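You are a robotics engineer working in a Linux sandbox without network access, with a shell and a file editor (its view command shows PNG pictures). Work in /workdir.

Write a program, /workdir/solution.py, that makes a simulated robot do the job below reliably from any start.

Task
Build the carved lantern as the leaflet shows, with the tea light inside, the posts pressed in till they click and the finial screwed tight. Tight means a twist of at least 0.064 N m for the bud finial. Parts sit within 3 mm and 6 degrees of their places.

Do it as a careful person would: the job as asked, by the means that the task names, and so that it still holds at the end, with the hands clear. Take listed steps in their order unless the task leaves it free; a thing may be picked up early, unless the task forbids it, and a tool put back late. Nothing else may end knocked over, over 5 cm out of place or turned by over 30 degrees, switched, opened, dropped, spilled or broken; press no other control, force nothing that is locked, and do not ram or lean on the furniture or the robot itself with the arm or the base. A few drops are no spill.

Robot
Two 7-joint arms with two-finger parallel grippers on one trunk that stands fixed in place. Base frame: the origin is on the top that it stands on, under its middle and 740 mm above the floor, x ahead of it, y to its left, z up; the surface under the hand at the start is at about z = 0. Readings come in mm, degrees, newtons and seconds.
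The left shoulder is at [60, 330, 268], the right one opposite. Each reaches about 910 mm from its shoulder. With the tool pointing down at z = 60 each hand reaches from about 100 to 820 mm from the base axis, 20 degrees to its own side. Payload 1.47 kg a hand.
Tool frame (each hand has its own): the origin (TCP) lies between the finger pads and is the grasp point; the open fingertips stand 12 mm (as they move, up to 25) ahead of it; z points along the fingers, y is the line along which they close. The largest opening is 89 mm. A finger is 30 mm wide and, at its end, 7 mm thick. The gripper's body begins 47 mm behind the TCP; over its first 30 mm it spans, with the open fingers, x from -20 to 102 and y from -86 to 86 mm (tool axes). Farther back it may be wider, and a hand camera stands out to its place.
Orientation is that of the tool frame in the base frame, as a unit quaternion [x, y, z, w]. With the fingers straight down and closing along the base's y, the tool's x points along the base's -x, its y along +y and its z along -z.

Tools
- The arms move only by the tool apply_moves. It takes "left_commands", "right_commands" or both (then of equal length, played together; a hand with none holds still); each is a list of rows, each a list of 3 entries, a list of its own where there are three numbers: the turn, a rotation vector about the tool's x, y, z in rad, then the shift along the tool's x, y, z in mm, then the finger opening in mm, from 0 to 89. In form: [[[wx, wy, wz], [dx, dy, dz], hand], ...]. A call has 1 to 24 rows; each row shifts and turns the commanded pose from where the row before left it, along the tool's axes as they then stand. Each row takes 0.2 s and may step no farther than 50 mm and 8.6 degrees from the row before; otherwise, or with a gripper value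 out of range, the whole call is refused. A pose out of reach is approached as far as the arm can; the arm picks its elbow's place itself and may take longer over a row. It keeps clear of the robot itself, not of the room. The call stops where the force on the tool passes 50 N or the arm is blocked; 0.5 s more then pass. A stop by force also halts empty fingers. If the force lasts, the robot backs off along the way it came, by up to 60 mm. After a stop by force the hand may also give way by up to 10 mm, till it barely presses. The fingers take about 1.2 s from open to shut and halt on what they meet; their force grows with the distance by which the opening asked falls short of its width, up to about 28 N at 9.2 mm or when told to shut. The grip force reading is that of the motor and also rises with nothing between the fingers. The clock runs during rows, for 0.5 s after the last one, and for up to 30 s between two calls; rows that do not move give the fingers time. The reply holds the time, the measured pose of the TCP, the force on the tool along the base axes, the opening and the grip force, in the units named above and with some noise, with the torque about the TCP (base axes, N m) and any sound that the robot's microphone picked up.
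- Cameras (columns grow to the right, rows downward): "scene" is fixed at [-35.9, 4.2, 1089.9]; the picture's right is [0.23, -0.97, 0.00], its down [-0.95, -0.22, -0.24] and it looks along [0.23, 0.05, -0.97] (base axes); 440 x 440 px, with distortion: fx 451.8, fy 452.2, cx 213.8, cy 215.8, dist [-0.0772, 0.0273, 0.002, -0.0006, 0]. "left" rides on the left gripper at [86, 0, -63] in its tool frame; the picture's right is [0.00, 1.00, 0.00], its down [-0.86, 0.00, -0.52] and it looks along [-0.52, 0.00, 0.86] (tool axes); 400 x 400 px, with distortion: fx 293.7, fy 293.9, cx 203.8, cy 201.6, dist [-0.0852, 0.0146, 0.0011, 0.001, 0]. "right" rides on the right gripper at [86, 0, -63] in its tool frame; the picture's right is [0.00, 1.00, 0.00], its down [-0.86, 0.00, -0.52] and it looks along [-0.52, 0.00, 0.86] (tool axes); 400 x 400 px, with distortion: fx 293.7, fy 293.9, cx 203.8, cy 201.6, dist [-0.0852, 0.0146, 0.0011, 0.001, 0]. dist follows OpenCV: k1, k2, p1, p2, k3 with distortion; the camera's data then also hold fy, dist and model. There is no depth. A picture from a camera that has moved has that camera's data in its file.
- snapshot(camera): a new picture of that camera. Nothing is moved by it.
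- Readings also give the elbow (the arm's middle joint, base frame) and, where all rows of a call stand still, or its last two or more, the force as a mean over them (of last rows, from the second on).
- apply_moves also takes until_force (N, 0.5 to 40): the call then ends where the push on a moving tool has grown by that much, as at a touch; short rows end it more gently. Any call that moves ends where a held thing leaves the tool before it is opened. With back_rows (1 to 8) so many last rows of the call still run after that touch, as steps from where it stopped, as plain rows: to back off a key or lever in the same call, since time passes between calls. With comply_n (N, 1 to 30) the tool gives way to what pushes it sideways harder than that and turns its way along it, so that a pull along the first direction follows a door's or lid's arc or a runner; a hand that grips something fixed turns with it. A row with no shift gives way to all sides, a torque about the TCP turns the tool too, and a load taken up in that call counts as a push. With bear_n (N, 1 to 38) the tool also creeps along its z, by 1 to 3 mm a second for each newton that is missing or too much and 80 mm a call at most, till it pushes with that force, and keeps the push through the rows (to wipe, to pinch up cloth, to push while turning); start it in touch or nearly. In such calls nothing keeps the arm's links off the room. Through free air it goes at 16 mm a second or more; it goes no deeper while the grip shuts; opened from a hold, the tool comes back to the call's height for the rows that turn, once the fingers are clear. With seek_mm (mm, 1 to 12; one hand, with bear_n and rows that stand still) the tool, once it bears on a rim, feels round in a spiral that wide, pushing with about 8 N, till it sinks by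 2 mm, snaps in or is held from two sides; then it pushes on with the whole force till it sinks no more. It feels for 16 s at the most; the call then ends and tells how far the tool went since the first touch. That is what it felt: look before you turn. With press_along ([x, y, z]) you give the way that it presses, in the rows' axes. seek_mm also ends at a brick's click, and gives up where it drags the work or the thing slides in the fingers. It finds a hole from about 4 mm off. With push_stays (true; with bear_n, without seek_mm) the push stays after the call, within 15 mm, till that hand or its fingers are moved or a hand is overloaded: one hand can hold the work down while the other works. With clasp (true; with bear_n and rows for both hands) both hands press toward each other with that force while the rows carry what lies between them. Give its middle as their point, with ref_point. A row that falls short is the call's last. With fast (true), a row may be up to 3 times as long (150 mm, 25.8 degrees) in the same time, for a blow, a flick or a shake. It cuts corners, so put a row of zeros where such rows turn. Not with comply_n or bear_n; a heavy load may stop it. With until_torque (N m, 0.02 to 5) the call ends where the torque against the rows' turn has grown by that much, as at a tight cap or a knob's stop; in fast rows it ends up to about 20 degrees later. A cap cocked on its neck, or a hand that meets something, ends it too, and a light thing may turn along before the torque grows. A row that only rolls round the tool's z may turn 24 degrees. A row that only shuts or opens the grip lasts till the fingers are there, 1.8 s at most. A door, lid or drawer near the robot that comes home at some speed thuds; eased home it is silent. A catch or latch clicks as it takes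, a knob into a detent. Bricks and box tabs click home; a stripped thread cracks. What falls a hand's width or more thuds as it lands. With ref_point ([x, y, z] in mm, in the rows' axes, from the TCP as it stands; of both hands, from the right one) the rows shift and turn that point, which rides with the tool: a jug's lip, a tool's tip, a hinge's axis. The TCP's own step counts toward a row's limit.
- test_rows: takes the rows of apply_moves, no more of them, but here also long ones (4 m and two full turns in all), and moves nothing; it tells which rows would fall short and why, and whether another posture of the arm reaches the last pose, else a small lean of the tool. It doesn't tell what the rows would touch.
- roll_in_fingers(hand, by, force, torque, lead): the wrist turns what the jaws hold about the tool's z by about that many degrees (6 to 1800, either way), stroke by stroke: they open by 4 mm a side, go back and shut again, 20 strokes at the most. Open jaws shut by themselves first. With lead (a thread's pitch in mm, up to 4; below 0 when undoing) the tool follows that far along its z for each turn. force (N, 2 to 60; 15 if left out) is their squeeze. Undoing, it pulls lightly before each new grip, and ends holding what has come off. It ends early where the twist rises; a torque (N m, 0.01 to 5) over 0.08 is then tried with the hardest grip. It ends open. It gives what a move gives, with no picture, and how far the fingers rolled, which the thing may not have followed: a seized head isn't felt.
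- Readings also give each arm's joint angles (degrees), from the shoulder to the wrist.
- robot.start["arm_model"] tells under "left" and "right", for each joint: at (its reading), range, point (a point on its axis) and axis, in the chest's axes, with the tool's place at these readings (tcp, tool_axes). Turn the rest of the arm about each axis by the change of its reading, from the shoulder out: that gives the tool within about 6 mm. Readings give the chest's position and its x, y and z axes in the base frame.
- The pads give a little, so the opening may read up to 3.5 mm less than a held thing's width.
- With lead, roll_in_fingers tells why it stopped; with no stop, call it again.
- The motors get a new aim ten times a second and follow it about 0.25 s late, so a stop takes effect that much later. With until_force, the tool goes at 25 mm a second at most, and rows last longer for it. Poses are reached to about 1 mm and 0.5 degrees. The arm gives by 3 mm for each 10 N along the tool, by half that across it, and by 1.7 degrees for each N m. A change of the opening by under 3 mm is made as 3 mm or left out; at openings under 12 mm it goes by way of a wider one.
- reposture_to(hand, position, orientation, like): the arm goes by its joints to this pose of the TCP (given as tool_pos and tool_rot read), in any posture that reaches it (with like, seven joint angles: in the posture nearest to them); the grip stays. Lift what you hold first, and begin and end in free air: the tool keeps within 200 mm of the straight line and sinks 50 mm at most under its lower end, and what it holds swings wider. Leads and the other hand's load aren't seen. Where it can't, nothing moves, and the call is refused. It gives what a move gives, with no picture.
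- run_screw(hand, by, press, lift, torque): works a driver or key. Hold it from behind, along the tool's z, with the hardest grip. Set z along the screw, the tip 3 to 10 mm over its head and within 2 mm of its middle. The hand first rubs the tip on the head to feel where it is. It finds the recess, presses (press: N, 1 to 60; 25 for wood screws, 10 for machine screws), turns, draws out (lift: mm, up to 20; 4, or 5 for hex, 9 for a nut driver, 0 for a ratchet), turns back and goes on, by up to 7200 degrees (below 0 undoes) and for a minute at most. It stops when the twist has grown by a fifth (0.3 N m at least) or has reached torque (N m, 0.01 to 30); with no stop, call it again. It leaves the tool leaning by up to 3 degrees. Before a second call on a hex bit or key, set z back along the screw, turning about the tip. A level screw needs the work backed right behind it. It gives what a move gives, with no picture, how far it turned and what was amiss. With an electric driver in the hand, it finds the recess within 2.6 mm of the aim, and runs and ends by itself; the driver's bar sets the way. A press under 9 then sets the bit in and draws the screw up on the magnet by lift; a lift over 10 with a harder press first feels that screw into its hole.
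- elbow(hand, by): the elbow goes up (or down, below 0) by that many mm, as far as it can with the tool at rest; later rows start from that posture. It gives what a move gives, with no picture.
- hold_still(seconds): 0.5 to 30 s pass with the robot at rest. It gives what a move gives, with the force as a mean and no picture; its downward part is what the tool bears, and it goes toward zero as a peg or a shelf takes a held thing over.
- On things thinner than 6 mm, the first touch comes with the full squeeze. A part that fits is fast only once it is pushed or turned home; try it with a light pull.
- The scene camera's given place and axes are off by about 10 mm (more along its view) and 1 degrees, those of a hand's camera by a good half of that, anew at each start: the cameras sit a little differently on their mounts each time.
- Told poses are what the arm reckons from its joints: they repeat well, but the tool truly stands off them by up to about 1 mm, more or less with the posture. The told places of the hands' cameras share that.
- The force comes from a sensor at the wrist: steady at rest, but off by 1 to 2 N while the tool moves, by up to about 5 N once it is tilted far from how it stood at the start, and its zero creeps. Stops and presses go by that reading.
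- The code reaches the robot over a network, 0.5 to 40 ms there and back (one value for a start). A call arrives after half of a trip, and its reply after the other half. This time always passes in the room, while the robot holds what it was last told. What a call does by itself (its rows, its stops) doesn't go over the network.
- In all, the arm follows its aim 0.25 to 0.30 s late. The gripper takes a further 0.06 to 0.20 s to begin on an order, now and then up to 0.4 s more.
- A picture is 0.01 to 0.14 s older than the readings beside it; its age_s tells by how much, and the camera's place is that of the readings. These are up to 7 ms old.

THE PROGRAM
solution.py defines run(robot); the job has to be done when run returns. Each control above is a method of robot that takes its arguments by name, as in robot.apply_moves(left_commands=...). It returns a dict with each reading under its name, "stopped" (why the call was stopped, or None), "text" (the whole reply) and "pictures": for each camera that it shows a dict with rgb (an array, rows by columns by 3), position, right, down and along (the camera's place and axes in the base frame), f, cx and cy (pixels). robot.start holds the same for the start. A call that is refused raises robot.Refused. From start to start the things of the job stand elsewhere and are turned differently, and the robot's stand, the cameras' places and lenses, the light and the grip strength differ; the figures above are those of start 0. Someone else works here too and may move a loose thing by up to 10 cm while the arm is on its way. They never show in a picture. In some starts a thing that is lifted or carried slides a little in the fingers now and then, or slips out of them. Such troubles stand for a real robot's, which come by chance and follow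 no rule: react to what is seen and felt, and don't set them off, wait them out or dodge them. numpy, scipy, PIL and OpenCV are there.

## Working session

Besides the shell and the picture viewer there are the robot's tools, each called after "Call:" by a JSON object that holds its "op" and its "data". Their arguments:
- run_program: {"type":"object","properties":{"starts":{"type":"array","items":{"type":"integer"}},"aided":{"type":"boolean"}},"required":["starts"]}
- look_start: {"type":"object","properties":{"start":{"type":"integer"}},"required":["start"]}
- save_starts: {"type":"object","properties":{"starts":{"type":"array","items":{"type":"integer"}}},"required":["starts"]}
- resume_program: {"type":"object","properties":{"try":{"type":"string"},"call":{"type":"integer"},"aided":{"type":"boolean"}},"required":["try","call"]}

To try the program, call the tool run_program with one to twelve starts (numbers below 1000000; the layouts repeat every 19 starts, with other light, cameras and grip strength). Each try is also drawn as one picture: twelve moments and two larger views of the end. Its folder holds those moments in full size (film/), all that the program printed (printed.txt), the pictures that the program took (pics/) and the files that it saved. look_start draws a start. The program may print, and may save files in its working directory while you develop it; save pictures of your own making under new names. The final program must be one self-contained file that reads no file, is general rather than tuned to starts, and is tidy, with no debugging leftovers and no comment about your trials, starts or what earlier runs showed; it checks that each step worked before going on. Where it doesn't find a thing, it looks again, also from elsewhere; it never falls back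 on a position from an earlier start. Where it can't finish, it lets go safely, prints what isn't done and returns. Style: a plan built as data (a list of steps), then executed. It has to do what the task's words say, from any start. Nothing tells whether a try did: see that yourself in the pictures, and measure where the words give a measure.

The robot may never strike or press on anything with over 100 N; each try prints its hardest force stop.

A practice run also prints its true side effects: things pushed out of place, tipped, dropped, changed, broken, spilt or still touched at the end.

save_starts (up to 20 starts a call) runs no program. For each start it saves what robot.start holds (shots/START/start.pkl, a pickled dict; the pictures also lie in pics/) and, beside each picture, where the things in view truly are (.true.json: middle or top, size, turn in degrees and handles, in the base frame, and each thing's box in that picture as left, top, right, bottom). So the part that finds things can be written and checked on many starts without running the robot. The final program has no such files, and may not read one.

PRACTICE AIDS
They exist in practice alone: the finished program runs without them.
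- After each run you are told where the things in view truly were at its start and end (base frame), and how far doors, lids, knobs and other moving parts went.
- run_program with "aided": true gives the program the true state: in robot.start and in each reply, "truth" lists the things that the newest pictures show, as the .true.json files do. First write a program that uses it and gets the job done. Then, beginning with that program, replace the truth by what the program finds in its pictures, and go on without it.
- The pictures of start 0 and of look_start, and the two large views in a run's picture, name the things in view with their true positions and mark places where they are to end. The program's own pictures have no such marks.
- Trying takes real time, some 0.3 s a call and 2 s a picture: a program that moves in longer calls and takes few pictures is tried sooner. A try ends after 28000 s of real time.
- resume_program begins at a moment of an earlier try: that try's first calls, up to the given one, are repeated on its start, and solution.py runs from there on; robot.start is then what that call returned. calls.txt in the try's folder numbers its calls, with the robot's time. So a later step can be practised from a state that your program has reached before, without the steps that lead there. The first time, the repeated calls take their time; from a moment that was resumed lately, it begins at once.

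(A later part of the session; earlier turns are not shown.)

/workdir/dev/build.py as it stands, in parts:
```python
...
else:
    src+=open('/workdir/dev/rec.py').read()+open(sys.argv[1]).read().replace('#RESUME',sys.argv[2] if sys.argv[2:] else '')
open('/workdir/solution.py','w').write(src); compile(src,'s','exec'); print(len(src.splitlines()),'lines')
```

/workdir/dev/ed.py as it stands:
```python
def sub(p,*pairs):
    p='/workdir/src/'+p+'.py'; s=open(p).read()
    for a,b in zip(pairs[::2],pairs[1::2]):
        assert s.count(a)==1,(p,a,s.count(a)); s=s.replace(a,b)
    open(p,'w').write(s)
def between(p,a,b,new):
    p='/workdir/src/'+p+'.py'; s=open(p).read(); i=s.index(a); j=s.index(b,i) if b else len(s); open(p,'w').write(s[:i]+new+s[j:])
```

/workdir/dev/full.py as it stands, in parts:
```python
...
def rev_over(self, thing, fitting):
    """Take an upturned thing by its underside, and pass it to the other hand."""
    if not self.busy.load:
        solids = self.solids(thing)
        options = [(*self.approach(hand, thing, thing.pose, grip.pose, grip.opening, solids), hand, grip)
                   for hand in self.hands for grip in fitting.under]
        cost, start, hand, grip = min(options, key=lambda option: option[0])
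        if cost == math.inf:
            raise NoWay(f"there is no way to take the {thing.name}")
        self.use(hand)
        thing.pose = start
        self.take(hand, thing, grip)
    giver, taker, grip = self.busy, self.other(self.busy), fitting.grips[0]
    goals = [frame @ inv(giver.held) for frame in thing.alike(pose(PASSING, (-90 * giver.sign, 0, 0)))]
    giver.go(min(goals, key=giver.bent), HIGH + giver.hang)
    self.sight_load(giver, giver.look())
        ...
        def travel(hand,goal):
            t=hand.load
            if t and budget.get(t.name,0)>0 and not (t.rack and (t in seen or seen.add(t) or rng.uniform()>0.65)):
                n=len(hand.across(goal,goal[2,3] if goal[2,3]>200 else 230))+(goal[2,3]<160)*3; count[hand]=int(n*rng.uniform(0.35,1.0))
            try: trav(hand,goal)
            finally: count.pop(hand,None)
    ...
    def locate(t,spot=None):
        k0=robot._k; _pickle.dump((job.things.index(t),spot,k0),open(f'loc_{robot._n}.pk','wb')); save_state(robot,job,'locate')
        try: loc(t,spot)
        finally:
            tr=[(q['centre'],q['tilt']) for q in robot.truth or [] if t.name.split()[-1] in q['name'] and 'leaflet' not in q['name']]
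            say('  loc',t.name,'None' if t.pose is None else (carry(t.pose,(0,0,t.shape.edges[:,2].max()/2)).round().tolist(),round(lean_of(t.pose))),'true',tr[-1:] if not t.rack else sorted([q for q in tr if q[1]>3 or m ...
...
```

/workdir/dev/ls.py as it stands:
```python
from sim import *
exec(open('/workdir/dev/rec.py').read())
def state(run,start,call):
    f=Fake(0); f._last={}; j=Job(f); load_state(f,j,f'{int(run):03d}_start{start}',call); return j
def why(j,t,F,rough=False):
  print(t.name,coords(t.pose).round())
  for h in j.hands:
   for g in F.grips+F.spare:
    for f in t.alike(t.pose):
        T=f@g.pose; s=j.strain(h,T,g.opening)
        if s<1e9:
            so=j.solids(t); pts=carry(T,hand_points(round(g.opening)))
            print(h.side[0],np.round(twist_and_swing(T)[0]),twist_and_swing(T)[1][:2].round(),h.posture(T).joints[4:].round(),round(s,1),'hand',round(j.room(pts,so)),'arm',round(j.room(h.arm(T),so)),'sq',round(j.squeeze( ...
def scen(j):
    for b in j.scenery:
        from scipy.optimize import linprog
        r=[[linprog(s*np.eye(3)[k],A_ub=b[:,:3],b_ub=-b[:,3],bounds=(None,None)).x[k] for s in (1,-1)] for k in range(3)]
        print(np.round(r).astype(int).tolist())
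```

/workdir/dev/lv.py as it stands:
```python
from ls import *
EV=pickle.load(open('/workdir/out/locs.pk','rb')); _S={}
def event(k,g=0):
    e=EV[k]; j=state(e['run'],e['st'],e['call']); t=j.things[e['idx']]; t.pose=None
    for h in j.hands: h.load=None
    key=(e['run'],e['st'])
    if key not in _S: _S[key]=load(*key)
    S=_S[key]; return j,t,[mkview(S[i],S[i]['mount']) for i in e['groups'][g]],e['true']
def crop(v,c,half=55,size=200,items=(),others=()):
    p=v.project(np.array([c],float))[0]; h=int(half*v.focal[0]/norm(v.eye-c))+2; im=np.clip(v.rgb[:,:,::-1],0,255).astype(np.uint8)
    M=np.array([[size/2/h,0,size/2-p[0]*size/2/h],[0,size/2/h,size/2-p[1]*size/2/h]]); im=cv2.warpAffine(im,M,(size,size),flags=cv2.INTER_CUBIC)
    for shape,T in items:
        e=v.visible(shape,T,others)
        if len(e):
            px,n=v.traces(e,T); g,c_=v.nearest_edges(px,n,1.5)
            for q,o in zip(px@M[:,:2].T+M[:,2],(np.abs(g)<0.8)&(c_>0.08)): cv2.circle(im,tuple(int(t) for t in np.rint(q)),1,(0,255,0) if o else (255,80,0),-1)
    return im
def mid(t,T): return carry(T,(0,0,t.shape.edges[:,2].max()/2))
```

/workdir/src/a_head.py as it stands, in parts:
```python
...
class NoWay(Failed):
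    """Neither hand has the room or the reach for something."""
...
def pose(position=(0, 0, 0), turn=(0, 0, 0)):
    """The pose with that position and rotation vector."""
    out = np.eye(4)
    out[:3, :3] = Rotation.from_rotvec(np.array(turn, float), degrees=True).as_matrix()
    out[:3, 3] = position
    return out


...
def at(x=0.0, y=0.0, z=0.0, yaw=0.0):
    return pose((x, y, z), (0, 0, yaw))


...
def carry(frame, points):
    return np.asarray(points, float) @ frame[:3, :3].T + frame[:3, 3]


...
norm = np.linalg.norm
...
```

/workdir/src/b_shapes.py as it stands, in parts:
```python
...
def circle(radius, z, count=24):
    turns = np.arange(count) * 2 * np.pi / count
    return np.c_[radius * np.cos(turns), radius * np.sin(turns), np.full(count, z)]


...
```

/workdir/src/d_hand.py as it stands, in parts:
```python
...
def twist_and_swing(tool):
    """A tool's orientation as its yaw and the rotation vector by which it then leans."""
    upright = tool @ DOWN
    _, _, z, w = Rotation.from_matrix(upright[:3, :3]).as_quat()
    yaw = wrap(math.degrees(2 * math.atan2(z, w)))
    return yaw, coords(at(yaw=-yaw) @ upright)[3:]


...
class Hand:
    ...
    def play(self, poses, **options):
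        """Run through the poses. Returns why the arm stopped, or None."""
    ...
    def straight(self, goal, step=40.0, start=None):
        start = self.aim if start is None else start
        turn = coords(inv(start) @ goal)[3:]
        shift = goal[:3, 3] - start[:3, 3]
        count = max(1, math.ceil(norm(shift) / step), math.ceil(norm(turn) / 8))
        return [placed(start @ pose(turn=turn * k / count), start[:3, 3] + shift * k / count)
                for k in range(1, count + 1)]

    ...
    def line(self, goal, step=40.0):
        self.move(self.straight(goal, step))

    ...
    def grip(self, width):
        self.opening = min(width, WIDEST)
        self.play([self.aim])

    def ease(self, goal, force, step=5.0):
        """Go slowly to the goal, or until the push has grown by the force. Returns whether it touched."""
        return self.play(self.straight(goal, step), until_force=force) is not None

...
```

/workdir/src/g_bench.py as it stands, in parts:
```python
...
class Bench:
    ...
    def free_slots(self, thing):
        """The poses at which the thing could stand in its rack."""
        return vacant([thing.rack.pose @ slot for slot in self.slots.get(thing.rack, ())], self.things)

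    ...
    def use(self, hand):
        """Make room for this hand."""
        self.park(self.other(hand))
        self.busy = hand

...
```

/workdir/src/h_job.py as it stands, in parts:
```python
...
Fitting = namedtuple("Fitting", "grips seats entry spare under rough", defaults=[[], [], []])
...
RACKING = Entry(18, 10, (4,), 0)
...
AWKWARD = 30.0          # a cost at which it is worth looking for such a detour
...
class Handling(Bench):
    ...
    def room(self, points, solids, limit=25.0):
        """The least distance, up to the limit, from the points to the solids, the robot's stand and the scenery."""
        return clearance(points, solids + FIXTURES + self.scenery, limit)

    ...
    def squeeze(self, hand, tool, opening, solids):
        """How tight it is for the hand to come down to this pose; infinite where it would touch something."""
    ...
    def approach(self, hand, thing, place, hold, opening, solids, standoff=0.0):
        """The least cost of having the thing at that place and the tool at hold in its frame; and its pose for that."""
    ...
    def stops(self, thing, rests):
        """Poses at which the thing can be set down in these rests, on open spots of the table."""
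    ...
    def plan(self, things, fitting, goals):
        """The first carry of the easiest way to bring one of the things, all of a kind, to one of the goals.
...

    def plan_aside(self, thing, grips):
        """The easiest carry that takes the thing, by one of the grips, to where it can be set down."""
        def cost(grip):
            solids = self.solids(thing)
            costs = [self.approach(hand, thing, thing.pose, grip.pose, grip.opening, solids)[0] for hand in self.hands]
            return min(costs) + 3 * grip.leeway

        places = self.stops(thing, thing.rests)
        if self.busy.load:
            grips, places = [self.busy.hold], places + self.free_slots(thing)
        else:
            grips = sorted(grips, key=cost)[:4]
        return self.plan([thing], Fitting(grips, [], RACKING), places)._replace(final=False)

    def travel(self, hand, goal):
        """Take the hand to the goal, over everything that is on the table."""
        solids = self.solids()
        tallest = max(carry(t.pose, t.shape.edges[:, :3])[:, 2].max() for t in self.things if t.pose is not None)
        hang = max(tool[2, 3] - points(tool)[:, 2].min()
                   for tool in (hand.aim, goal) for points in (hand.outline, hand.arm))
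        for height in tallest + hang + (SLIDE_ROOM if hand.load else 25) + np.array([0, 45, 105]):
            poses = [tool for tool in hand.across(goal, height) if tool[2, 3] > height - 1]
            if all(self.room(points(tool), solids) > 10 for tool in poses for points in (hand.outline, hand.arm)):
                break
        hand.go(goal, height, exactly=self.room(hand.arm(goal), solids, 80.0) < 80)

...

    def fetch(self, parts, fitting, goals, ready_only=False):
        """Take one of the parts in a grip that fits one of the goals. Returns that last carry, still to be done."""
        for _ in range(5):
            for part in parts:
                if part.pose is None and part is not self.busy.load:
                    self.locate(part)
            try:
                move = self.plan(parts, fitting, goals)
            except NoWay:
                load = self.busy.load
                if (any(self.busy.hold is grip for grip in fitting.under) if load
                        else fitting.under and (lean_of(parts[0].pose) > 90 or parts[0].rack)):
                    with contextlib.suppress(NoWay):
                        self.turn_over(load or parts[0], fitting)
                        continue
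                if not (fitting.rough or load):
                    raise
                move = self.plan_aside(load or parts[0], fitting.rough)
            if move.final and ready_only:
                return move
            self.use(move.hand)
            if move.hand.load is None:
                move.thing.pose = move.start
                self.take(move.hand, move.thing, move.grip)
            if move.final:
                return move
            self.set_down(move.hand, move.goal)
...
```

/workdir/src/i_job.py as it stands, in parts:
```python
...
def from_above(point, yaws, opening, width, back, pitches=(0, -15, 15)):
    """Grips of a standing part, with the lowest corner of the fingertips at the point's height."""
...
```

```bash
cd /workdir; cp -r src bak/src_0955; cat dev/ed.py; cat dev/pv.py | head -30; cat dev/sim.py | head -40; grep -n "class Thing" -A42 src/e_find.py | head -60
```

```text
def sub(p,*pairs):
    p='/workdir/src/'+p+'.py'; s=open(p).read()
    for a,b in zip(pairs[::2],pairs[1::2]):
        assert s.count(a)==1,(p,a,s.count(a)); s=s.replace(a,b)
    open(p,'w').write(s)
def between(p,a,b,new):
    p='/workdir/src/'+p+'.py'; s=open(p).read(); i=s.index(a); j=s.index(b,i) if b else len(s); open(p,'w').write(s[:i]+new+s[j:])
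import lv
from lv import *
lv.EV[:]=pickle.load(open('/workdir/out/pp.pk','rb'))
if __name__=='__main__':
    ims=[]
    for k in map(int,sys.argv[1:]):
        j,t,V,tr=event(k); c=tr[0] if tr else np.array((340,-115,60))
        for v in (V+V)[:2]:
            im=crop(v,c,95,260); cv2.putText(im,str(k),(3,14),0,0.5,(0,255,255),1); ims.append(im)
    sheet(ims,6)
import os; os.environ['OPENBLAS_NUM_THREADS']='1'
from dv import *
from lay import layout
import pickle
class Fake:
    Refused=Exception
    def __init__(s,st): s.start=pickle.load(open(f'/workdir/shots/{st}/start.pkl','rb'))
    def test_rows(s,**k): return {'text':''}
class Sim(Job):
    def park(s,h): h.aim=h.home
    def note(s,h,T,op,what,but):
        so=s.solids(but); s.log.append(f"{what}{h.side[0].upper()}{s.room(carry(T,hand_points(round(op))),so,99):.0f}"+(f'({h.posture(T).span:.0f})' if not 170<h.posture(T).span<560 else '')+('*' if lean_of(T@DOWN)>5 else ''))
    def take(s,h,t,g):
        h.aim=t.pose@g.pose; s.note(h,h.aim,g.opening,t.name.split()[-1][:3],t)
        if not t.racked: s.spots.append(t.pose[:2,3])
        h.load,h.hold,h.held=t,g,inv(g.pose); t.pose=None; t.racked=False
    def set_down(s,h,goal): h.aim=goal@leaning(goal,h.hold)@h.hold.pose; s.log.append(f"[{goal[0,3]:.0f},{goal[1,3]:.0f} t{lean_of(h.aim@DOWN):.0f} arm{s.room(h.arm(h.aim),s.solids(),99):.0f}]"); s.note(h,h.aim,h.hold.opening,'>',h.load); h.load.pose=goal; h.load.racked=bool(h.load.rack) and lean_of(goal)<45; h.load=None
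    def offer(s,h,sup,seat,f): h.aim=sup[0].pose@seat@h.hold.pose; s.note(h,h.aim,h.hold.width+16,'>',h.load); return 0
    def fit(s,t,f,a=0):
        h,seat,_=s.bring(t,f,s.lantern); s.join(h.load,seat); h.load=None
    def click(s): pass
    def press(s): pass
    def locate(s,*a): pass
    def tighten(s): pass
    def screw_on(s): s.bring([s.finial],FINIAL_FITTING,[s.roof])
    def survey(s): pass
def make(st):
    j=Sim(Fake(st)); j.log=[]; o=layout(st); P=lambda t,z=0,d=0: at(*t['centre'][:2],z,t['yaw']+d)
    j.base.pose=P(o['base'][0]); j.cup.pose=P(o['cup'][0]); j.light.pose=P(o['light'][0]) if 'light' in o else at(88,31)
    j.frame.pose=P(o['frame'][0]); j.roof.pose=P(o['roof'][0]); j.finial.pose=P(o['finial'][0])@j.finial.rests[0]
    for r,sh,ps,z,n in ((j.post_rack,POST_RACK,j.posts,6,'post'),(j.panel_rack,PANEL_RACK,j.panels,4,'panel')):
        r.pose=at(*np.mean([t['centre'][:2] for t in o[n]],0)); r.shape=sh
        for p,sl in zip(ps,RACK_SLOTS): p.pose,p.racked=r.pose@at(sl,0,z),True
        j.slots[r]=[at(sl,0,z) for sl in RACK_SLOTS]
    c=o['leaflet'][0]['centre'] if 'leaflet' in o else (633,-230)
    j.scenery=solid([(c[0]-98+x,c[1]+y,z) for x,z in LEAFLET_SECTION for y in (-212,212)]).solids+block((170,450),(j.post_rack.pose[1,3]+310,900),(0,28)).solids
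    x0,y0=j.post_rack.pose[:2,3]; j.scenery+=block((min(717,x0+391),2000),(-2000,2000),(0,2000)).solids+solid([(x0+52+x,y0-1020+y,z) for x,z in LEAFLET_SECTION for y in (-212,212)]).solids+block((50,x0),(y0-1200,y0-810),(0,28)).solids
    ymat=j.post_rack.pose[1,3]+270
    for q in CELLS[::10,::10].reshape(-1,2):
        if abs(q[0]-340)<190 and abs(q[1])<520 and q[1]<ymat-50 and j.room(np.array([[*q,3.]]),j.solids(),99)>55: j.spots.append(q)
19:class Thing:
20-    """Something on the table. pose is None while its place is unknown."""
21-
22-    def __init__(self, name, shape, colour=None, symmetry=90, rests=(np.eye(4),), rack=None):
23-        self.name, self.shape, self.colour = name, shape, colour
24-        self.symmetry = symmetry        # the turn about its axis after which it looks the same; 0 if round
25-        self.rests = rests              # the ways in which it can lie on the table, the usual one first
26-        self.rack = rack                # the rack that is made for it
27-        self.racked = False             # whether it stands in that rack
28-        self.pose = None
29-        self.seat = None                # its pose on the base, once it is part of the lantern
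30-        self.ends = [np.eye(4)]         # the ways, end over end, in which it serves equally well
31-
32-    def alike(self, frame):
33-        """The poses in which it looks the same as in this one."""
34-        return [frame @ at(yaw=yaw) for yaw in range(0, 360, self.symmetry or 15)]
35-
36-    def matches(self, frame, other):
37-        """Whether it looks about the same in the two poses."""
38-        return any(norm(coords(inv(other) @ same) / (8, 8, 8, 12, 12, 12)) < 1 for same in self.alike(frame))
39-
40-    def period(self, rest):
41-        """The turn on the table after which it looks the same in that rest."""
42-        return self.symmetry if abs(rest[2, 2]) > 0.999 else 360
43-
44-
45-def cells_in(view, z):
46-    """The pixels at which the view shows level z over the table's cells, and which cells it shows."""
47-    points = np.dstack([CELLS, np.full(CELLS.shape[:2], z)])
48-    pixels = view.project(points).astype(np.float32)
49-    seen = view.inside(pixels)
50-    seen[seen] = ~view.hidden(points[seen], view.fingers, 2)
51-    return pixels, seen
52-
53-
54-@functools.lru_cache(32)
55-def tints(view):
56-    """The colour of each pixel, less that of the table."""
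57-    red, green, blue = cv2.split(np.log(cv2.blur(view.rgb, (2, 2)) + 6))
58-    colours = cv2.merge([red - green, blue - green, green])
59-    pixels, seen = cells_in(view, 0)
60-    samples, table = cv2.remap(colours, pixels, None, cv2.INTER_LINEAR)[seen], np.r_[TABLE_CHROMA, 0]
61-    for radius in (0.17, 0.12, 0.08, 0.08):
```

```bash
cd /workdir; sed -n 45,275p src/e_find.py
```

```text
def cells_in(view, z):
    """The pixels at which the view shows level z over the table's cells, and which cells it shows."""
    points = np.dstack([CELLS, np.full(CELLS.shape[:2], z)])
    pixels = view.project(points).astype(np.float32)
    seen = view.inside(pixels)
    seen[seen] = ~view.hidden(points[seen], view.fingers, 2)
    return pixels, seen


@functools.lru_cache(32)
def tints(view):
    """The colour of each pixel, less that of the table."""
    red, green, blue = cv2.split(np.log(cv2.blur(view.rgb, (2, 2)) + 6))
    colours = cv2.merge([red - green, blue - green, green])
    pixels, seen = cells_in(view, 0)
    samples, table = cv2.remap(colours, pixels, None, cv2.INTER_LINEAR)[seen], np.r_[TABLE_CHROMA, 0]
    for radius in (0.17, 0.12, 0.08, 0.08):
        bare = norm(samples[:, :2] - table[:2], axis=1) < radius
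        table = np.median(samples[bare], axis=0) if bare.any() else table
    return colours - table.astype(np.float32)


def overhead(view, z):
    """The colours that the view shows at level z over the table's cells, and which cells it shows."""
    pixels, seen = cells_in(view, z)
    return cv2.remap(tints(view), pixels, None, cv2.INTER_LINEAR), seen


def likeness(colours, thing, spread=COLOUR_SPREAD):
    return np.exp(-0.5 * (((colours - thing.colour) / spread) ** 2).sum(axis=-1))


def stencil(shape):
    """A filter that responds to a patch with the shape's outline."""
    outline = shape.edges[:, 1::-1] / CELL
    half = int(np.abs(outline).max()) + 6
    inner = np.zeros((2 * half + 1,) * 2, np.uint8)
    cv2.fillConvexPoly(inner, cv2.convexHull(np.rint(16 * (outline + half)).astype(np.int32)), 1, shift=4)
    ring = cv2.dilate(inner, np.ones((9, 9))) - cv2.dilate(inner, np.ones((3, 3)))
    return (inner / inner.sum() - 0.7 * ring / ring.sum()).astype(np.float32)


def patches(view, thing, rest):
    """Poses at which a patch has the thing's colour and outline, each with the strength of that match."""
    shape = moved(thing.shape, rest)
    colours, seen = overhead(view, min(22.0, 0.8 * shape.edges[:, 2].max()))
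    alike = seen * likeness(colours, thing)
    if alike.max() < 0.5:
        return
    period = thing.period(rest)
    yaws = np.arange(0, max(1, min(period, 180)), 10)
    responses = np.stack([cv2.filter2D(alike, -1, stencil(moved(shape, at(yaw=yaw)))) for yaw in yaws])
    best = responses.max(axis=0)
    for _ in range(3):
        cell = np.unravel_index(best.argmax(), best.shape)
        if best[cell] < 0.17:
            return
        for yaw in np.arange(yaws[responses[:, cell[0], cell[1]].argmax()], max(period, 1), 180):
            yield at(*CELLS[cell], 0, yaw), best[cell]
        best = best * (norm(CELLS - CELLS[cell], axis=2) > 45)


def settle(views, shape, spot, others, reach, turn):
    """Fit a shape that stands level near the spot; it may be off by reach and by turn."""
    grid = (steps(reach, max(1.5, reach / 7)),) * 2 + (0, 0, 0, steps(turn, max(2, turn / 5)))
    spot = search(views, shape, spot, grid, others)
    return refine(views, shape, spot, (4, 4, 0, 0, 0, 4 if turn else 0), others)


def find(views, thing, rests, others):
    """The pose at which the views agree best that the thing lies in one of these rests, or None."""
    poses, scores = [], []
    for view, rest in itertools.product(views, rests):
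        shape = moved(thing.shape, rest)
        turn = 1000 / norm(shape.edges[:, :2], axis=1).max() if thing.period(rest) else 0
        for spot, strength in patches(view, thing, rest):
            fit = settle([view], shape, spot, others, 12, turn)
            points = carry(fit.pose, shape.edges[:, :3])
            shown = view.inside(view.project(points)).mean() * (clearance(points, others) > -6)
            poses.append(fit.pose @ rest)
            scores.append(fit.score * shown * min(1.0, 0.4 + strength) * (fit.count > 15))
    if max(scores, default=0) < 0.5:
        return None
    poses, scores = np.array(poses), np.array(scores)
    alike = (norm(poses[:, None, :3, 3] - poses[:, :3, 3], axis=2) < 25) & (poses[:, :3, 2] @ poses[:, :3, 2].T > 0.9)
    votes = (alike @ scores ** 4 + scores ** 4) * (scores >= 0.5)
    print("find", thing.name, coords(poses[votes.argmax()]), scores[votes.argmax()].round(2), votes.max().round(2), (votes * ~alike[votes.argmax()]).max().round(2))  # dev
    return poses[votes.argmax()]


def skin(shape, rng, count=200):
    """Points spread over the shape's surface, and its normals there."""
    points = rng.uniform(shape.edges[:, :3].min(axis=0) - 1, shape.edges[:, :3].max(axis=0) + 1, (100 * count, 3))
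    gaps = [points @ planes[:, :3].T + planes[:, 3] for planes in shape.solids]
    heights = np.array([gap.max(axis=1) for gap in gaps])
    normals = np.array([planes[gap.argmax(axis=1), :3] for planes, gap in zip(shape.solids, gaps)])
    chosen = np.flatnonzero(np.abs(heights.min(axis=0) - 0.4) < 0.4)[:count]
    return points[chosen], normals[heights.argmin(axis=0)[chosen], chosen]


def odds(view, thing, others, backdrop):
    """Two maps of the picture: the odds, from 1 to -1, that it shows the thing; and the height of what is known."""
    value = 4 * likeness(tints(view), thing, GLINT_SPREAD if thing.colour is BRASS else COLOUR_SPREAD) - 1
    ground = view.on_level(np.indices(value.shape).T[::2, ::2], 0)
    known, vague = (cv2.resize(view.depth(ground, solids).reshape(np.array(value.shape) // 2), value.shape,
                               interpolation=cv2.INTER_NEAREST) for solids in (others + view.fingers, backdrop))
    value = np.minimum(value, np.select([vague > 0, known > 0], [0.1, 0.6], 1))
    return cv2.GaussianBlur(value, (0, 0), 1.0), known * view.eye[2]


def silhouettes(views, maps, points, normals, rng):
    """Poses, in any orientation, at which a skin round the origin gathers the most odds from the maps."""
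    def gathered(frames):
        turn, total = np.swapaxes(frames[..., :3, :3], -1, -2), 0
        world, facing = points @ turn + frames[..., None, :3, 3], normals @ turn
        for view, (values, levels) in zip(views, maps):
            pixels, ray = view.project(world), view.eye - frames[..., None, :3, 3]
            columns, rows = np.moveaxis(np.rint(pixels).astype(int).clip(0, len(values) - 1), -1, 0)
            area = np.einsum("...k,...k", facing, ray / norm(ray, axis=-1, keepdims=True) ** 3).clip(min=0)
            shown = view.inside(pixels) & (world[..., 2] > levels[rows, columns] - 2)
            total += (np.where(world[..., 2] < -4, -1, values[rows, columns] * shown) * area).sum(axis=-1)
        return total

    seeds = [view.on_level(rng.choice(np.argwhere(values.T > 0.35), 1200), rng.uniform(10, 200, (1200, 1)))
             for view, (values, _) in zip(views, maps) if values.max() > 0.35]
    if not seeds:
        return []
    frames = poses_of(np.c_[np.vstack(seeds), Rotation.random(1200 * len(seeds), rng).as_rotvec(degrees=True)])
    frames = frames[np.argsort(-gathered(frames))[:40]]
    spread = np.r_[3 * [0.4 * norm(points, axis=1).max()], 40, 40, 40]
    for scale in np.geomspace(1, 0.05, 16):
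        changes = rng.normal(size=(len(frames), 50, 6)) * spread * scale * np.linspace(0, 1, 50)[:, None]
        tries = frames[:, None] @ poses_of(changes)
        frames = tries[np.arange(len(frames)), gathered(tries).argmax(axis=1)]
    print("   gathered", 1e4 * np.sort(gathered(frames))[::-4])  # dev
    return frames[np.argsort(-gathered(frames))]


def steady(points, solids):
    """Whether a body with these points on it is held up on all sides of its middle, by the table or the solids."""
    gaps = np.min([points[:, 2]] + [(points @ planes[:, :3].T + planes[:, 3]).max(axis=1) for planes in solids], axis=0)
    feet = points[gaps < 5] - (points.min(axis=0) + points.max(axis=0)) / 2
    return (feet @ circle(1, 0).T).max(axis=0, initial=-99).min() > -6


def find_astray(views, thing, others, backdrop):
    """The best fit of a thing that may lie anyhow, on the table or on something else; or None."""
    shape, turns, rng = thing.shape, bool(thing.symmetry), np.random.default_rng(0)
    points, normals = skin(shape, rng)
    middle, size = points.mean(axis=0) * (0, 0, 1), norm(np.ptp(points, axis=0))
    tilts = steps(min(16, 900 / size), min(8, 450 / size))
    spins = steps(45, 15) if np.ptp(points[:, :2]) < 30 else tilts
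    eye = np.mean([view.eye for view in views], axis=0)

    def weighed(fit, weight=1.0):
        body = carry(fit.pose, np.vstack([shape.edges[:, :3], points]))
        gap = min(clearance(body, others, 40), body[:, 2].min())
        print("   astray", carry(fit.pose, middle).round(), round(lean_of(fit.pose)), round(fit.score, 2), fit.count, round(gap), steady(body, others), weight)  # dev
        weight *= (-15 < gap < CLUTTER_HEIGHT) * (1.0 if gap > -6 and steady(body, others) else 0.75)
        return fit._replace(count=fit.count * weight)

    def fitted(start, tips):
        tilt, turn = tilts if tips else 0, spins if turns else 0
        grid = (steps(6, 3), steps(6, 3), steps(6 if tips else 21, 3), tilt, tilt, turn)
        return weighed(refine(views, shape, search(views, shape, start, grid, others, middle),
                              (5, 5, 5, 6 * tips, 6 * tips, 6 * turns), others, middle), 0.85 if tips else 1.0)

    def grounded(frame):
        """The fit in the nearest rest on the table, where the views see the thing in about the same direction."""
        turn, rest = min(((same @ inv(rest), rest) for same in thing.alike(frame) for rest in (np.eye(4), *thing.rests)),
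                         key=lambda pair: lean_of(pair[0]))
        ray = carry(frame, middle) - eye
        spot = eye + ray * (carry(rest, middle)[2] - eye[2]) / ray[2]
        fit = settle(views, moved(shape, rest), at(*spot[:2], 0, yaw_of(turn)), others, 12, 8 * bool(thing.period(rest)))
        return weighed(fit._replace(pose=fit.pose @ rest))

    def distinct(frames, count):
        """The first few of the frames that differ, each also turned over."""
        starts = []
        for frame in frames:
            if len(starts) < 2 * count and not any(thing.matches(frame @ pose(-middle), other) for other in starts):
                starts += [frame @ flip @ pose(-middle) for flip in (np.eye(4), DOWN)]
        return starts

    frames = silhouettes(views, [odds(view, thing, others, backdrop) for view in views], points - middle, normals, rng)
    level = [at(*frame[:3, 3], yaw_of(frame)) for frame in frames]
    fits = [fitted(start, True) for start in distinct(frames, 6)]
    fits += [fitted(start, False) for start in distinct(level, 3)]
    for count in 2, 1:
        ranked = sorted(fits, key=lambda fit: -fit.score ** 2 * fit.count)
        for start in distinct([fit.pose @ pose(middle) for fit in ranked], count):
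            start = search(views, shape, start, (0, 0, steps(size / 5, 1.5), 0, 0, 0), others)
            fits += [fitted(start, True), grounded(start)]
    return max(fits, key=merit, default=None)


def merit(fit):
    return fit.score ** 2 * fit.count * (fit.score > 0.45)


def share(views, test):
    """For each of the table's cells, the share of the views that show it in a colour which passes the test."""
    looks = [overhead(view, 0) for view in views]
    return sum(seen & test(colours) for colours, seen in looks) / np.maximum(sum(seen for _, seen in looks), 1)


def tinted(chroma, darkest, brightest):
    return lambda c: (norm(c[..., :2] - chroma, axis=2) < 0.2) & (darkest < c[..., 2]) & (c[..., 2] < brightest)


def scenery(views, known):
    """Bodies for the wall, tents for the leaflets and low blocks for other clutter; and some bare spots."""
    bare = cv2.morphologyEx(np.uint8(share(views, tinted((0, 0), -9, 0.6)) > 0), cv2.MORPH_CLOSE, np.ones((3, 3)))
    roomy = CELL * cv2.distanceTransform(bare, cv2.DIST_L2, 3) > 50
    roomy &= (np.abs(CELLS[..., 0] - 340) < 190) & (np.abs(CELLS[..., 1]) < 520)
    paper = share(views, tinted(WAX[:2], 0.35, 9))
    unknown = (bare == 0) & (share(views, tinted(MAT[:2], -9, 9)) == 0) & (np.abs(CELLS[..., 0] - 370) < 260)
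    for planes, z in itertools.product(known, (10, 30)):
        unknown &= (CELLS @ planes[:, :2].T + z * planes[:, 2] + planes[:, 3]).max(axis=2) > 12
    count, labels = cv2.connectedComponents(cv2.morphologyEx(np.uint8(unknown), cv2.MORPH_OPEN, np.ones((3, 3))))
    wall = CELLS[bare.mean(axis=1) > 0.2, :, 0].max(initial=FRONT)
    bodies = block((wall, 2000), (-2000, 2000), (0, 2000)).solids
    for blob in (labels == label for label in range(1, count)):
        if paper[blob].mean() > 0.4 and blob.sum() > 150:
            cells = CELLS[blob | (cv2.dilate(np.uint8(blob), np.ones((5, 13))) > 0) & (paper > 0.9)]
            (foot, right), (_, left) = cells.min(axis=0) - 2, cells.max(axis=0) + 2
            bodies += solid([(foot + x, y, z) for x, z in LEAFLET_SECTION for y in (right, left)]).solids
        elif blob.sum() > 14:
            cells = CELLS[cv2.dilate(np.uint8(blob), np.ones((5, 5))) > 0]
            bodies += solid([np.c_[cells, np.full(len(cells), z)] for z in (0, CLUTTER_HEIGHT)]).solids
    return bodies, list(CELLS[::10, ::10][roomy[::10, ::10]])
```

```bash
cd /workdir/dev; cat > /tmp/e1.py <<'E'
import sys; sys.path.insert(0,'/workdir/dev')
from ed import *
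between('h_job','    def plan_aside(self','    def travel(self','''    def easiest(self, thing, place, grips):
        """Of all ways to take the thing at that place by one of the grips: the least cost, the pose, hand and grip."""
        solids = self.solids(thing)
        options = [(*self.approach(hand, thing, place @ end, grip.pose, grip.opening, solids), hand, grip)
                   for end in thing.ends for hand in self.hands for grip in grips]
        return min(options, key=lambda option: option[0], default=(math.inf, None, None, None))

    def plan_aside(self, thing, grips, onward=()):
        """The easiest carry that takes the thing, by one of the grips, to where it can be set down.

        It goes to a place at which one of the onward grips is easy, if there is such a place.
        """
        def cost(grip):
            return self.easiest(thing, thing.pose, [grip])[0] + 3 * grip.leeway

        grips = [self.busy.hold] if self.busy.load else sorted(grips, key=cost)[:4]
        places = self.stops(thing, thing.rests)
        handy = [place for place in places if self.easiest(thing, place, onward[::3])[0] < AWKWARD / 2]
        slots = self.free_slots(thing) if self.busy.load else []
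        with contextlib.suppress(NoWay):
            if handy:
                return self.plan([thing], Fitting(grips, [], RACKING), handy + slots)._replace(final=False)
        return self.plan([thing], Fitting(grips, [], RACKING), places + slots)._replace(final=False)

    def plan_drag(self, thing):
        """A hand, a pose for its shut fingertips on a fallen part, and a shift that gives that part more room."""
        solids, points = self.solids(thing), carry(thing.pose, thing.shape.edges[:, :3])
        body = points[::3] + (0, 0, 1)

        def openness(shift):
            return self.room(body + shift + (0, 0, 45), solids, 70.0) - 0.05 * norm(shift)

        tightest = min(self.room(body, solids), 2) - 1.5
        shifts = [shift for way in circle(1, 0, 18) for shift in itertools.takewhile(
            lambda shift: self.room(body + shift, solids) > tightest, np.outer(range(10, 140, 10), way))]
        shifts = sorted((shift for shift in shifts if openness(shift) > openness(0 * shift) + 8), key=openness)
        top = np.array([0, 0, thing.rests[0][2, 3]])
        tools = [grip.pose for z in (25, 55, 85) for grip in from_above(
            carry(thing.pose, (0, 0, z)) + top, range(0, 360, 20), 0, 0, 0, (0, -30, 30, -45, 45))]

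        def cost(hand, tool):
            strain = self.strain(hand, tool, 0)
            return strain if strain == math.inf else strain + self.squeeze(hand, tool, 0, solids)

        ways = sorted(((cost(hand, tool), hand, tool) for hand in self.hands for tool in tools), key=lambda way: way[0])
        for shift, (least, hand, tool) in itertools.product(shifts[::-1], ways[:30]):
            if least + sum(cost(hand, pose(part * shift) @ tool) for part in (1, 2 / 3, 1 / 3)) < math.inf:
                print("plan drag", hand.side, round(least, 1), tool[:3, 3].round(), twist_and_swing(tool), shift.round(), round(openness(0 * shift)), round(openness(shift)))  # dev
                return hand, tool, shift
        raise NoWay(f"the {thing.name} lies where it can't be got at")

''')
between('h_job','''            solids = self.solids(thing)
            options = [(*self.approach(hand, thing, thing.pose @ end''','            if cost == math.inf:','''            cost, start, hand, grip = self.easiest(thing, thing.pose, fitting.under)
''')
sub('h_job','''    def fetch(self''','''    def drag(self, thing):
        """Draw a fallen part out of a cramped place, with the shut fingertips resting on it."""
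        hand, tool, shift = self.plan_drag(thing)
        self.use(hand)
        hand.opening = 0
        self.tried[hand.side].append(tool)
        self.travel(hand, tool @ at(z=-55))
        hand.line(tool @ at(z=-15))
        if hand.ease(tool @ at(z=8), 2, 2.0):
            hand.play(hand.straight(pose(shift) @ hand.aim, 8), bear_n=4, press_along=(-hand.aim[2, :3]).tolist())
            hand.aim = hand.tool
        hand.line(hand.aim @ at(z=-55))
        self.locate(thing, hand.tool[:2, 3])

    def fetch(self''',
'for _ in range(5):\n            for part in parts:','for _ in range(7):\n            for part in parts:',
'''                move = self.plan_aside(load or parts[0], fitting.rough)
''','''                try:
                    move = self.plan_aside(load or parts[0], fitting.rough, fitting.under)
                except NoWay:
                    if load or parts[0].racked or not parts[0].rack:
                        raise
                    self.drag(parts[0])
                    continue
''')
E
python3 /tmp/e1.py; cat dv.py; cat rec.py | sed -n 1,200p | grep -n "def load_state" -A22; for s in 3 5 7 14 17; do grep -E "^located" ../runs/040_start$s/log.txt | tail -1; done
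```

```text
import types, sys, glob, pickle, json, os, time
ROOT='/workdir/'
for f in sorted(glob.glob(ROOT+'src/*.py')): exec(compile(open(f).read(),f,'exec'),globals())
np.set_printoptions(precision=2,suppress=True,linewidth=200)
def mkview(p,mount=MOUNT,w=None):
    c=p['cam']; v=View(p,types.SimpleNamespace(tool=pose(p[c+'_tool_pos']),width=p.get(c+'_gripper_width',89) if w is None else w,mount=mount)); v.name=p.get('name',''); return v
def draw(v,items,sc=2,crop=None,others=(),gain=1.0,label='',size=None):
    im=np.clip(v.rgb[:,:,::-1]*gain,0,255).astype(np.uint8); x0=y0=0
    tr=[]
    for shape,T in items:
        e=v.visible(shape,T,others)
        if len(e): px,n=v.traces(e,T); g,c=v.nearest_edges(px,n,1.5); tr.append((px,(np.abs(g)<0.8)&(c>0.08)))
    if crop and tr:
        a=np.vstack([t[0] for t in tr]); c=(a.min(0)+a.max(0))/2; h=int(min(200,(a.max(0)-a.min(0)).max()/2+12))
        x0,y0=np.clip((c-h).astype(int),0,400-2*h); im=im[y0:y0+2*h,x0:x0+2*h]; sc=crop/(2*h)
    im=cv2.resize(im,(crop or int(400*sc),)*2,interpolation=cv2.INTER_CUBIC)
    if crop and not tr: sc=crop/400
    for px,ok in tr:
        for q,o in zip((px-(x0,y0)+0.5)*sc-0.5,ok): cv2.circle(im,tuple(int(t) for t in np.rint(q)),1,(0,255,0) if o else (255,80,0),-1)
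    im=im[::-1,::-1].copy(); cv2.putText(im,label or getattr(v,'name',''),(3,14),0,0.45,(0,255,255),1); return im
def sheet(ims,cols,name='a'):
    ims=list(ims)
    while len(ims)%cols: ims.append(np.zeros_like(ims[0]))
    cv2.imwrite(ROOT+f'out/{name}.png',np.vstack([np.hstack(ims[i:i+cols]) for i in range(0,len(ims),cols)]))
def load(run,start='*'):
    d=glob.glob(ROOT+f'runs/{int(run):03d}_start{start}')[0]; out=[]
    with open(d+'/shots.pk','rb') as f:
        while True:
            try: out.append(pickle.load(f))
            except EOFError: return out
39:def load_state(robot,b,run,call):
40-    import glob
41-    st=_pickle.load(open(glob.glob(f'/workdir/runs/{run}/state_{call}.pk')[0],'rb')); robot._n=call
42-    b.lantern[:]=[b.things[k] for k in st['lantern']]
43-    for k,t in enumerate(b.things):
44-        t.pose,t.seat,sh=st['things'][k]; t.racked=bool(st['racked'][k])
45-        if sh is not None: t.shape=Shape(*sh)
46-    for r,z in ((b.post_rack,POST_FOOT),(b.panel_rack,PANEL_FOOT)): b.slots[r]=[at(slot,0,z) for slot in RACK_SLOTS]
47-    b.scenery=st['scenery']; b.spots=st.get('spots',[]); b.hands[0].readings.update(st['readings']); robot._last.update(st['readings'])
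48-    b.busy=b.hands[st.get('busy',0)]
49-    for h,d in zip(b.hands,st['hands']):
50-        h.__dict__.update(d); h.load=d['load'] and b.things[d['load']]
51-        h.hold=min(_grips(),key=lambda g:np.abs(g.pose-d['hold'][0]).sum()+abs(g.width-d['hold'][2])) if d.get('hold') else None
located panel [353.  30.  34.] 89 0.8 346.8
located panel [ 254. -116.   27.] 87 0.91 276.25
located post [ 474. -142.   11.] 90 0.8 660.0
located post [288. 177.  11.] 90 0.79 616
located panel [321.  -9.  16.] 90 0.88 383.34999999999997
```

```bash
cd /workdir/dev; cat pp.py p2.py; grep -n "def event" -A16 lv.py; ls /tmp/fit*.pk | tr '\n' ' '
```

```text
from ls import *
import re
def events(run):
    out=[]
    for d in sorted(glob.glob(f'/workdir/runs/{run:03d}_start*'),key=lambda s:int(s.split('start')[1])):
        st=int(d.split('start')[1]); S=load(run,st); log=open(d+'/log.txt').read().split('\n')
        for p in sorted(glob.glob(d+'/loc_*.pk'),key=lambda s:int(s.split('_')[-1][:-3])):
            call=int(p.split('_')[-1][:-3]); idx,spot,k0=pickle.load(open(p,'rb'))
            if idx<8: continue
            i=log.index(f'== state {call} locate'); groups=[]; g=[]
            for l in log[i:]:
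                m=re.match(r'\d+ snap \w+ # (\d+)',l)
                if m: g.append(int(m.group(1)))
                if l.startswith('flat'): groups.append(g); g=[]
                if l.startswith('  loc '): break
            m=re.search(r'true \[\(\[(.*?)\], (\d+)',l)
            out.append(dict(run=run,st=st,call=call,idx=idx,groups=groups,line=l,true=m and (np.array(eval(m.group(1))),int(m.group(2)))))
    return out
if __name__=='__main__':
    EV=sum([events(int(r)) for r in sys.argv[1:]],[]); pickle.dump(EV,open('/workdir/out/pp.pk','wb'))
    for k,e in enumerate(EV): print(k,e['run'],e['st'],e['call'],[len(g) for g in e['groups']],e['line'][6:90])
from pv import *
import io,contextlib
from multiprocessing import Pool
def one(a):
    k,g=a; j,t,V,tr=event(k,g); t0=time.time(); buf=io.StringIO()
    with contextlib.redirect_stdout(buf): f=j.spot_in(V,t)
    if os.environ.get('V'): print(buf.getvalue())
    if f is None: return f'{k} None'
    c=mid(t,f.pose); l=lean_of(f.pose); pickle.dump(f.pose,open(f'/tmp/fit{k}.pk','wb'))
    return f"{k} {t.name} {len(V)}v err {(c-tr[0]).round() if tr else c.round()} lean {l:.0f}/{tr and tr[1]} az {math.degrees(math.atan2(f.pose[1,2],f.pose[0,2])):.0f} s{f.score:.2f} n{f.count:.0f} {time.time()-t0:.0f}s"
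if __name__=='__main__':
    ks=list(map(int,sys.argv[1:])) or [0,1,2,3,4,5,8,9,10,11,12,13,15,16,17,20,22,23,24,25,26,27,28]
    with Pool(2) as p:
        for r in p.imap(one,[(k,{4:1,9:1}.get(k,0)) for k in ks]): print(r,flush=True)
3:def event(k,g=0):
4-    e=EV[k]; j=state(e['run'],e['st'],e['call']); t=j.things[e['idx']]; t.pose=None
5-    for h in j.hands: h.load=None
6-    key=(e['run'],e['st'])
7-    if key not in _S: _S[key]=load(*key)
8-    S=_S[key]; return j,t,[mkview(S[i],S[i]['mount']) for i in e['groups'][g]],e['true']
9-def crop(v,c,half=55,size=200,items=(),others=()):
10-    p=v.project(np.array([c],float))[0]; h=int(half*v.focal[0]/norm(v.eye-c))+2; im=np.clip(v.rgb[:,:,::-1],0,255).astype(np.uint8)
11-    M=np.array([[size/2/h,0,size/2-p[0]*size/2/h],[0,size/2/h,size/2-p[1]*size/2/h]]); im=cv2.warpAffine(im,M,(size,size),flags=cv2.INTER_CUBIC)
12-    for shape,T in items:
13-        e=v.visible(shape,T,others)
14-        if len(e):
15-            px,n=v.traces(e,T); g,c_=v.nearest_edges(px,n,1.5)
16-            for q,o in zip(px@M[:,:2].T+M[:,2],(np.abs(g)<0.8)&(c_>0.08)): cv2.circle(im,tuple(int(t) for t in np.rint(q)),1,(0,255,0) if o else (255,80,0),-1)
17-    return im
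18-def mid(t,T): return carry(T,(0,0,t.shape.edges[:,2].max()/2))
/tmp/fit0.pk /tmp/fit1.pk /tmp/fit10.pk /tmp/fit11.pk /tmp/fit12.pk /tmp/fit13.pk /tmp/fit15.pk /tmp/fit16.pk /tmp/fit17.pk /tmp/fit2.pk /tmp/fit20.pk /tmp/fit22.pk /tmp/fit23.pk /tmp/fit24.pk /tmp/fit25.pk /tmp/fit26.pk /tmp/fit27.pk /tmp/fit28.pk /tmp/fit3.pk /tmp/fit4.pk /tmp/fit5.pk /tmp/fit8.pk /tmp/fit9.pk 
```

```bash
cd /workdir/dev; python3 pp.py 39 40 | cut -c1-130
```

```text
0 39 0 284 [2] post ([157.0, 208.0, 14.0], 91) true [([156.0, 210.0, 11.0], 90)] 2 pics
1 39 0 325 [3] post ([238.0, 49.0, 35.0], 96) true [([238.0, 49.0, 34.0], 95), ([156.0, 210.0, 11.0
2 39 2 265 [3] post ([378.0, 58.0, 25.0], 73) true [([378.0, 58.0, 25.0], 73)] 3 pics
3 39 2 368 [2] post ([384.0, 73.0, 11.0], 90) true [([385.0, 73.0, 11.0], 90)] 2 pics
4 39 2 464 [3, 2] panel ([308.0, -436.0, 13.0], 79) true [([307.0, -435.0, 11.0], 81)] 5 pics
5 39 2 603 [3] panel ([350.0, -122.0, 72.0], 0) true [] 3 pics
6 39 2 619 [3] panel ([353.0, -128.0, 69.0], 0) true [] 3 pics
7 39 2 650 [3] panel ([331.0, -105.0, 72.0], 0) true [] 3 pics
8 39 5 288 [3] post ([372.0, 64.0, 68.0], 0) true [([372.0, 66.0, 68.0], 0)] 3 pics
9 39 5 387 [2, 3] panel ([393.0, -368.0, 3.0], 90) true [([393.0, -367.0, 3.0], 90), ([391.0, -190.0, 
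10 39 5 520 [2] panel ([254.0, -117.0, 37.0], 85) true [([252.0, -117.0, 27.0], 86), ([182.0, -38.0,
11 39 7 296 [2] post ([275.0, 103.0, 97.0], 0) true [([284.0, 111.0, 68.0], 0)] 2 pics
12 39 7 310 [2] post ([280.0, 108.0, 93.0], 4) true [([284.0, 111.0, 68.0], 0)] 2 pics
13 39 7 325 [2] post ([283.0, 110.0, 95.0], 5) true [([284.0, 111.0, 68.0], 0)] 2 pics
14 39 7 341 [2, 8] post ([283.0, 112.0, 68.0], 0) true [([284.0, 111.0, 68.0], 0)] 10 pics
15 39 7 450 [3] post ([236.0, -57.0, 34.0], 74) true [([238.0, -55.0, 36.0], 96)] 3 pics
16 39 7 618 [3, 8, 2] post ([298.0, -352.0, 97.0], 161) true [([233.0, -28.0, 37.0], 90)] 13 pics
17 39 7 738 [2, 2, 8, 10] post None true [([233.0, -28.0, 37.0], 90)] 22 pics
18 39 7 865 [8, 10] post None true [([233.0, -28.0, 37.0], 90)] 18 pics
19 39 7 956 [8, 2] post ([272.0, -34.0, 42.0], 59) true [([233.0, -28.0, 37.0], 90)] 10 pics
20 39 7 1067 [3, 8, 10] post None true [([233.0, -28.0, 37.0], 90)] 21 pics
21 39 7 1170 [8, 10] post None true [([233.0, -28.0, 37.0], 90)] 18 pics
22 39 9 227 [2] post ([358.0, 208.0, 17.0], 95) true [([358.0, 208.0, 11.0], 90)] 2 pics
23 39 9 251 [2] post ([378.0, 45.0, 13.0], 92) true [([378.0, 44.0, 11.0], 90), ([358.0, 208.0, 11.0
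24 39 12 221 [2] post ([346.0, 247.0, 19.0], 97) true [([348.0, 247.0, 11.0], 90)] 2 pics
25 39 12 422 [2] post ([181.0, 212.0, 24.0], 103) true [([181.0, 212.0, 24.0], 103)] 2 pics
26 39 14 224 [2] post ([325.0, 163.0, 16.0], 93) true [([320.0, 163.0, 11.0], 90)] 2 pics
27 39 17 284 [2] post ([326.0, 45.0, 11.0], 90) true [([326.0, 45.0, 11.0], 90)] 2 pics
28 39 17 376 [2] post ([211.0, 248.0, 11.0], 90) true [([211.0, 248.0, 11.0], 90)] 2 pics
29 40 3 223 [4] post ([384.0, 260.0, 73.0], 0) true [] 4 pics
30 40 3 283 [4] post ([322.0, 199.0, 11.0], 90) true [([322.0, 199.0, 11.0], 90)] 4 pics
31 40 3 472 [4] panel ([353.0, 30.0, 34.0], 89) true [([353.0, 30.0, 33.0], 90), ([339.0, -41.0, 57.
32 40 5 292 [4] post ([344.0, -17.0, 11.0], 90) true [([345.0, -16.0, 11.0], 90)] 4 pics
33 40 5 476 [4, 8, 10] panel ([332.0, -262.0, 51.0], 74) true [([333.0, -262.0, 52.0], 106)] 22 pics
34 40 5 658 [4] panel ([254.0, -116.0, 27.0], 87) true [([255.0, -116.0, 27.0], 87), ([183.0, -37.0,
35 40 7 328 [4] post ([221.0, 97.0, 35.0], 84) true [([221.0, 97.0, 35.0], 84)] 4 pics
36 40 7 362 [4] post ([511.0, 391.0, 11.0], 90) true [([511.0, 390.0, 11.0], 90)] 4 pics
37 40 7 488 [4] post ([229.0, 99.0, 29.0], 71) true [([232.0, 97.0, 31.0], 71)] 4 pics
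38 40 7 541 [3] post ([178.0, -449.0, 11.0], 90) true [([180.0, -449.0, 11.0], 90)] 3 pics
39 40 7 578 [4] post ([239.0, -509.0, 11.0], 90) true [([239.0, -509.0, 11.0], 90)] 4 pics
40 40 7 649 [4] post ([458.0, 568.0, 11.0], 90) true [([458.0, 567.0, 11.0], 90)] 4 pics
41 40 7 715 [4] post ([474.0, -142.0, 11.0], 90) true [([474.0, -142.0, 11.0], 90)] 4 pics
42 40 12 222 [4] post ([327.0, 147.0, 90.0], 0) true [([327.0, 147.0, 90.0], 0)] 4 pics
43 40 12 376 [4] post ([249.0, 149.0, 33.0], 90) true [([250.0, 149.0, 33.0], 90)] 4 pics
44 40 12 428 [3] post ([241.0, -360.0, 11.0], 90) true [([241.0, -360.0, 11.0], 90)] 3 pics
45 40 12 459 [3] post ([241.0, -360.0, 11.0], 90) true [([241.0, -360.0, 11.0], 90)] 3 pics
46 40 12 482 [3, 8, 10, 4] post None true [([-318.0, -769.0, 297.0], 92)] 25 pics
47 40 12 620 [8, 10] post None true [([-318.0, -769.0, 297.0], 92)] 18 pics
48 40 12 708 [8, 10] post None true [([-318.0, -768.0, 297.0], 92)] 18 pics
49 40 14 225 [4] post ([308.0, 154.0, 25.0], 77) true [([308.0, 154.0, 25.0], 77)] 4 pics
50 40 14 349 [4] post ([288.0, 177.0, 11.0], 90) true [([287.0, 176.0, 11.0], 90)] 4 pics
51 40 17 281 [4] post ([316.0, 221.0, 11.0], 90) true [([317.0, 222.0, 11.0], 90)] 4 pics
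52 40 17 316 [4] post ([509.0, 389.0, 11.0], 90) true [([510.0, 390.0, 11.0], 90)] 4 pics
53 40 17 432 [3] post ([140.0, 196.0, 11.0], 90) true [([140.0, 197.0, 11.0], 90)] 3 pics
54 40 17 578 [4] panel ([321.0, -9.0, 16.0], 90) true [([321.0, -9.0, 17.0], 90)] 4 pics
```

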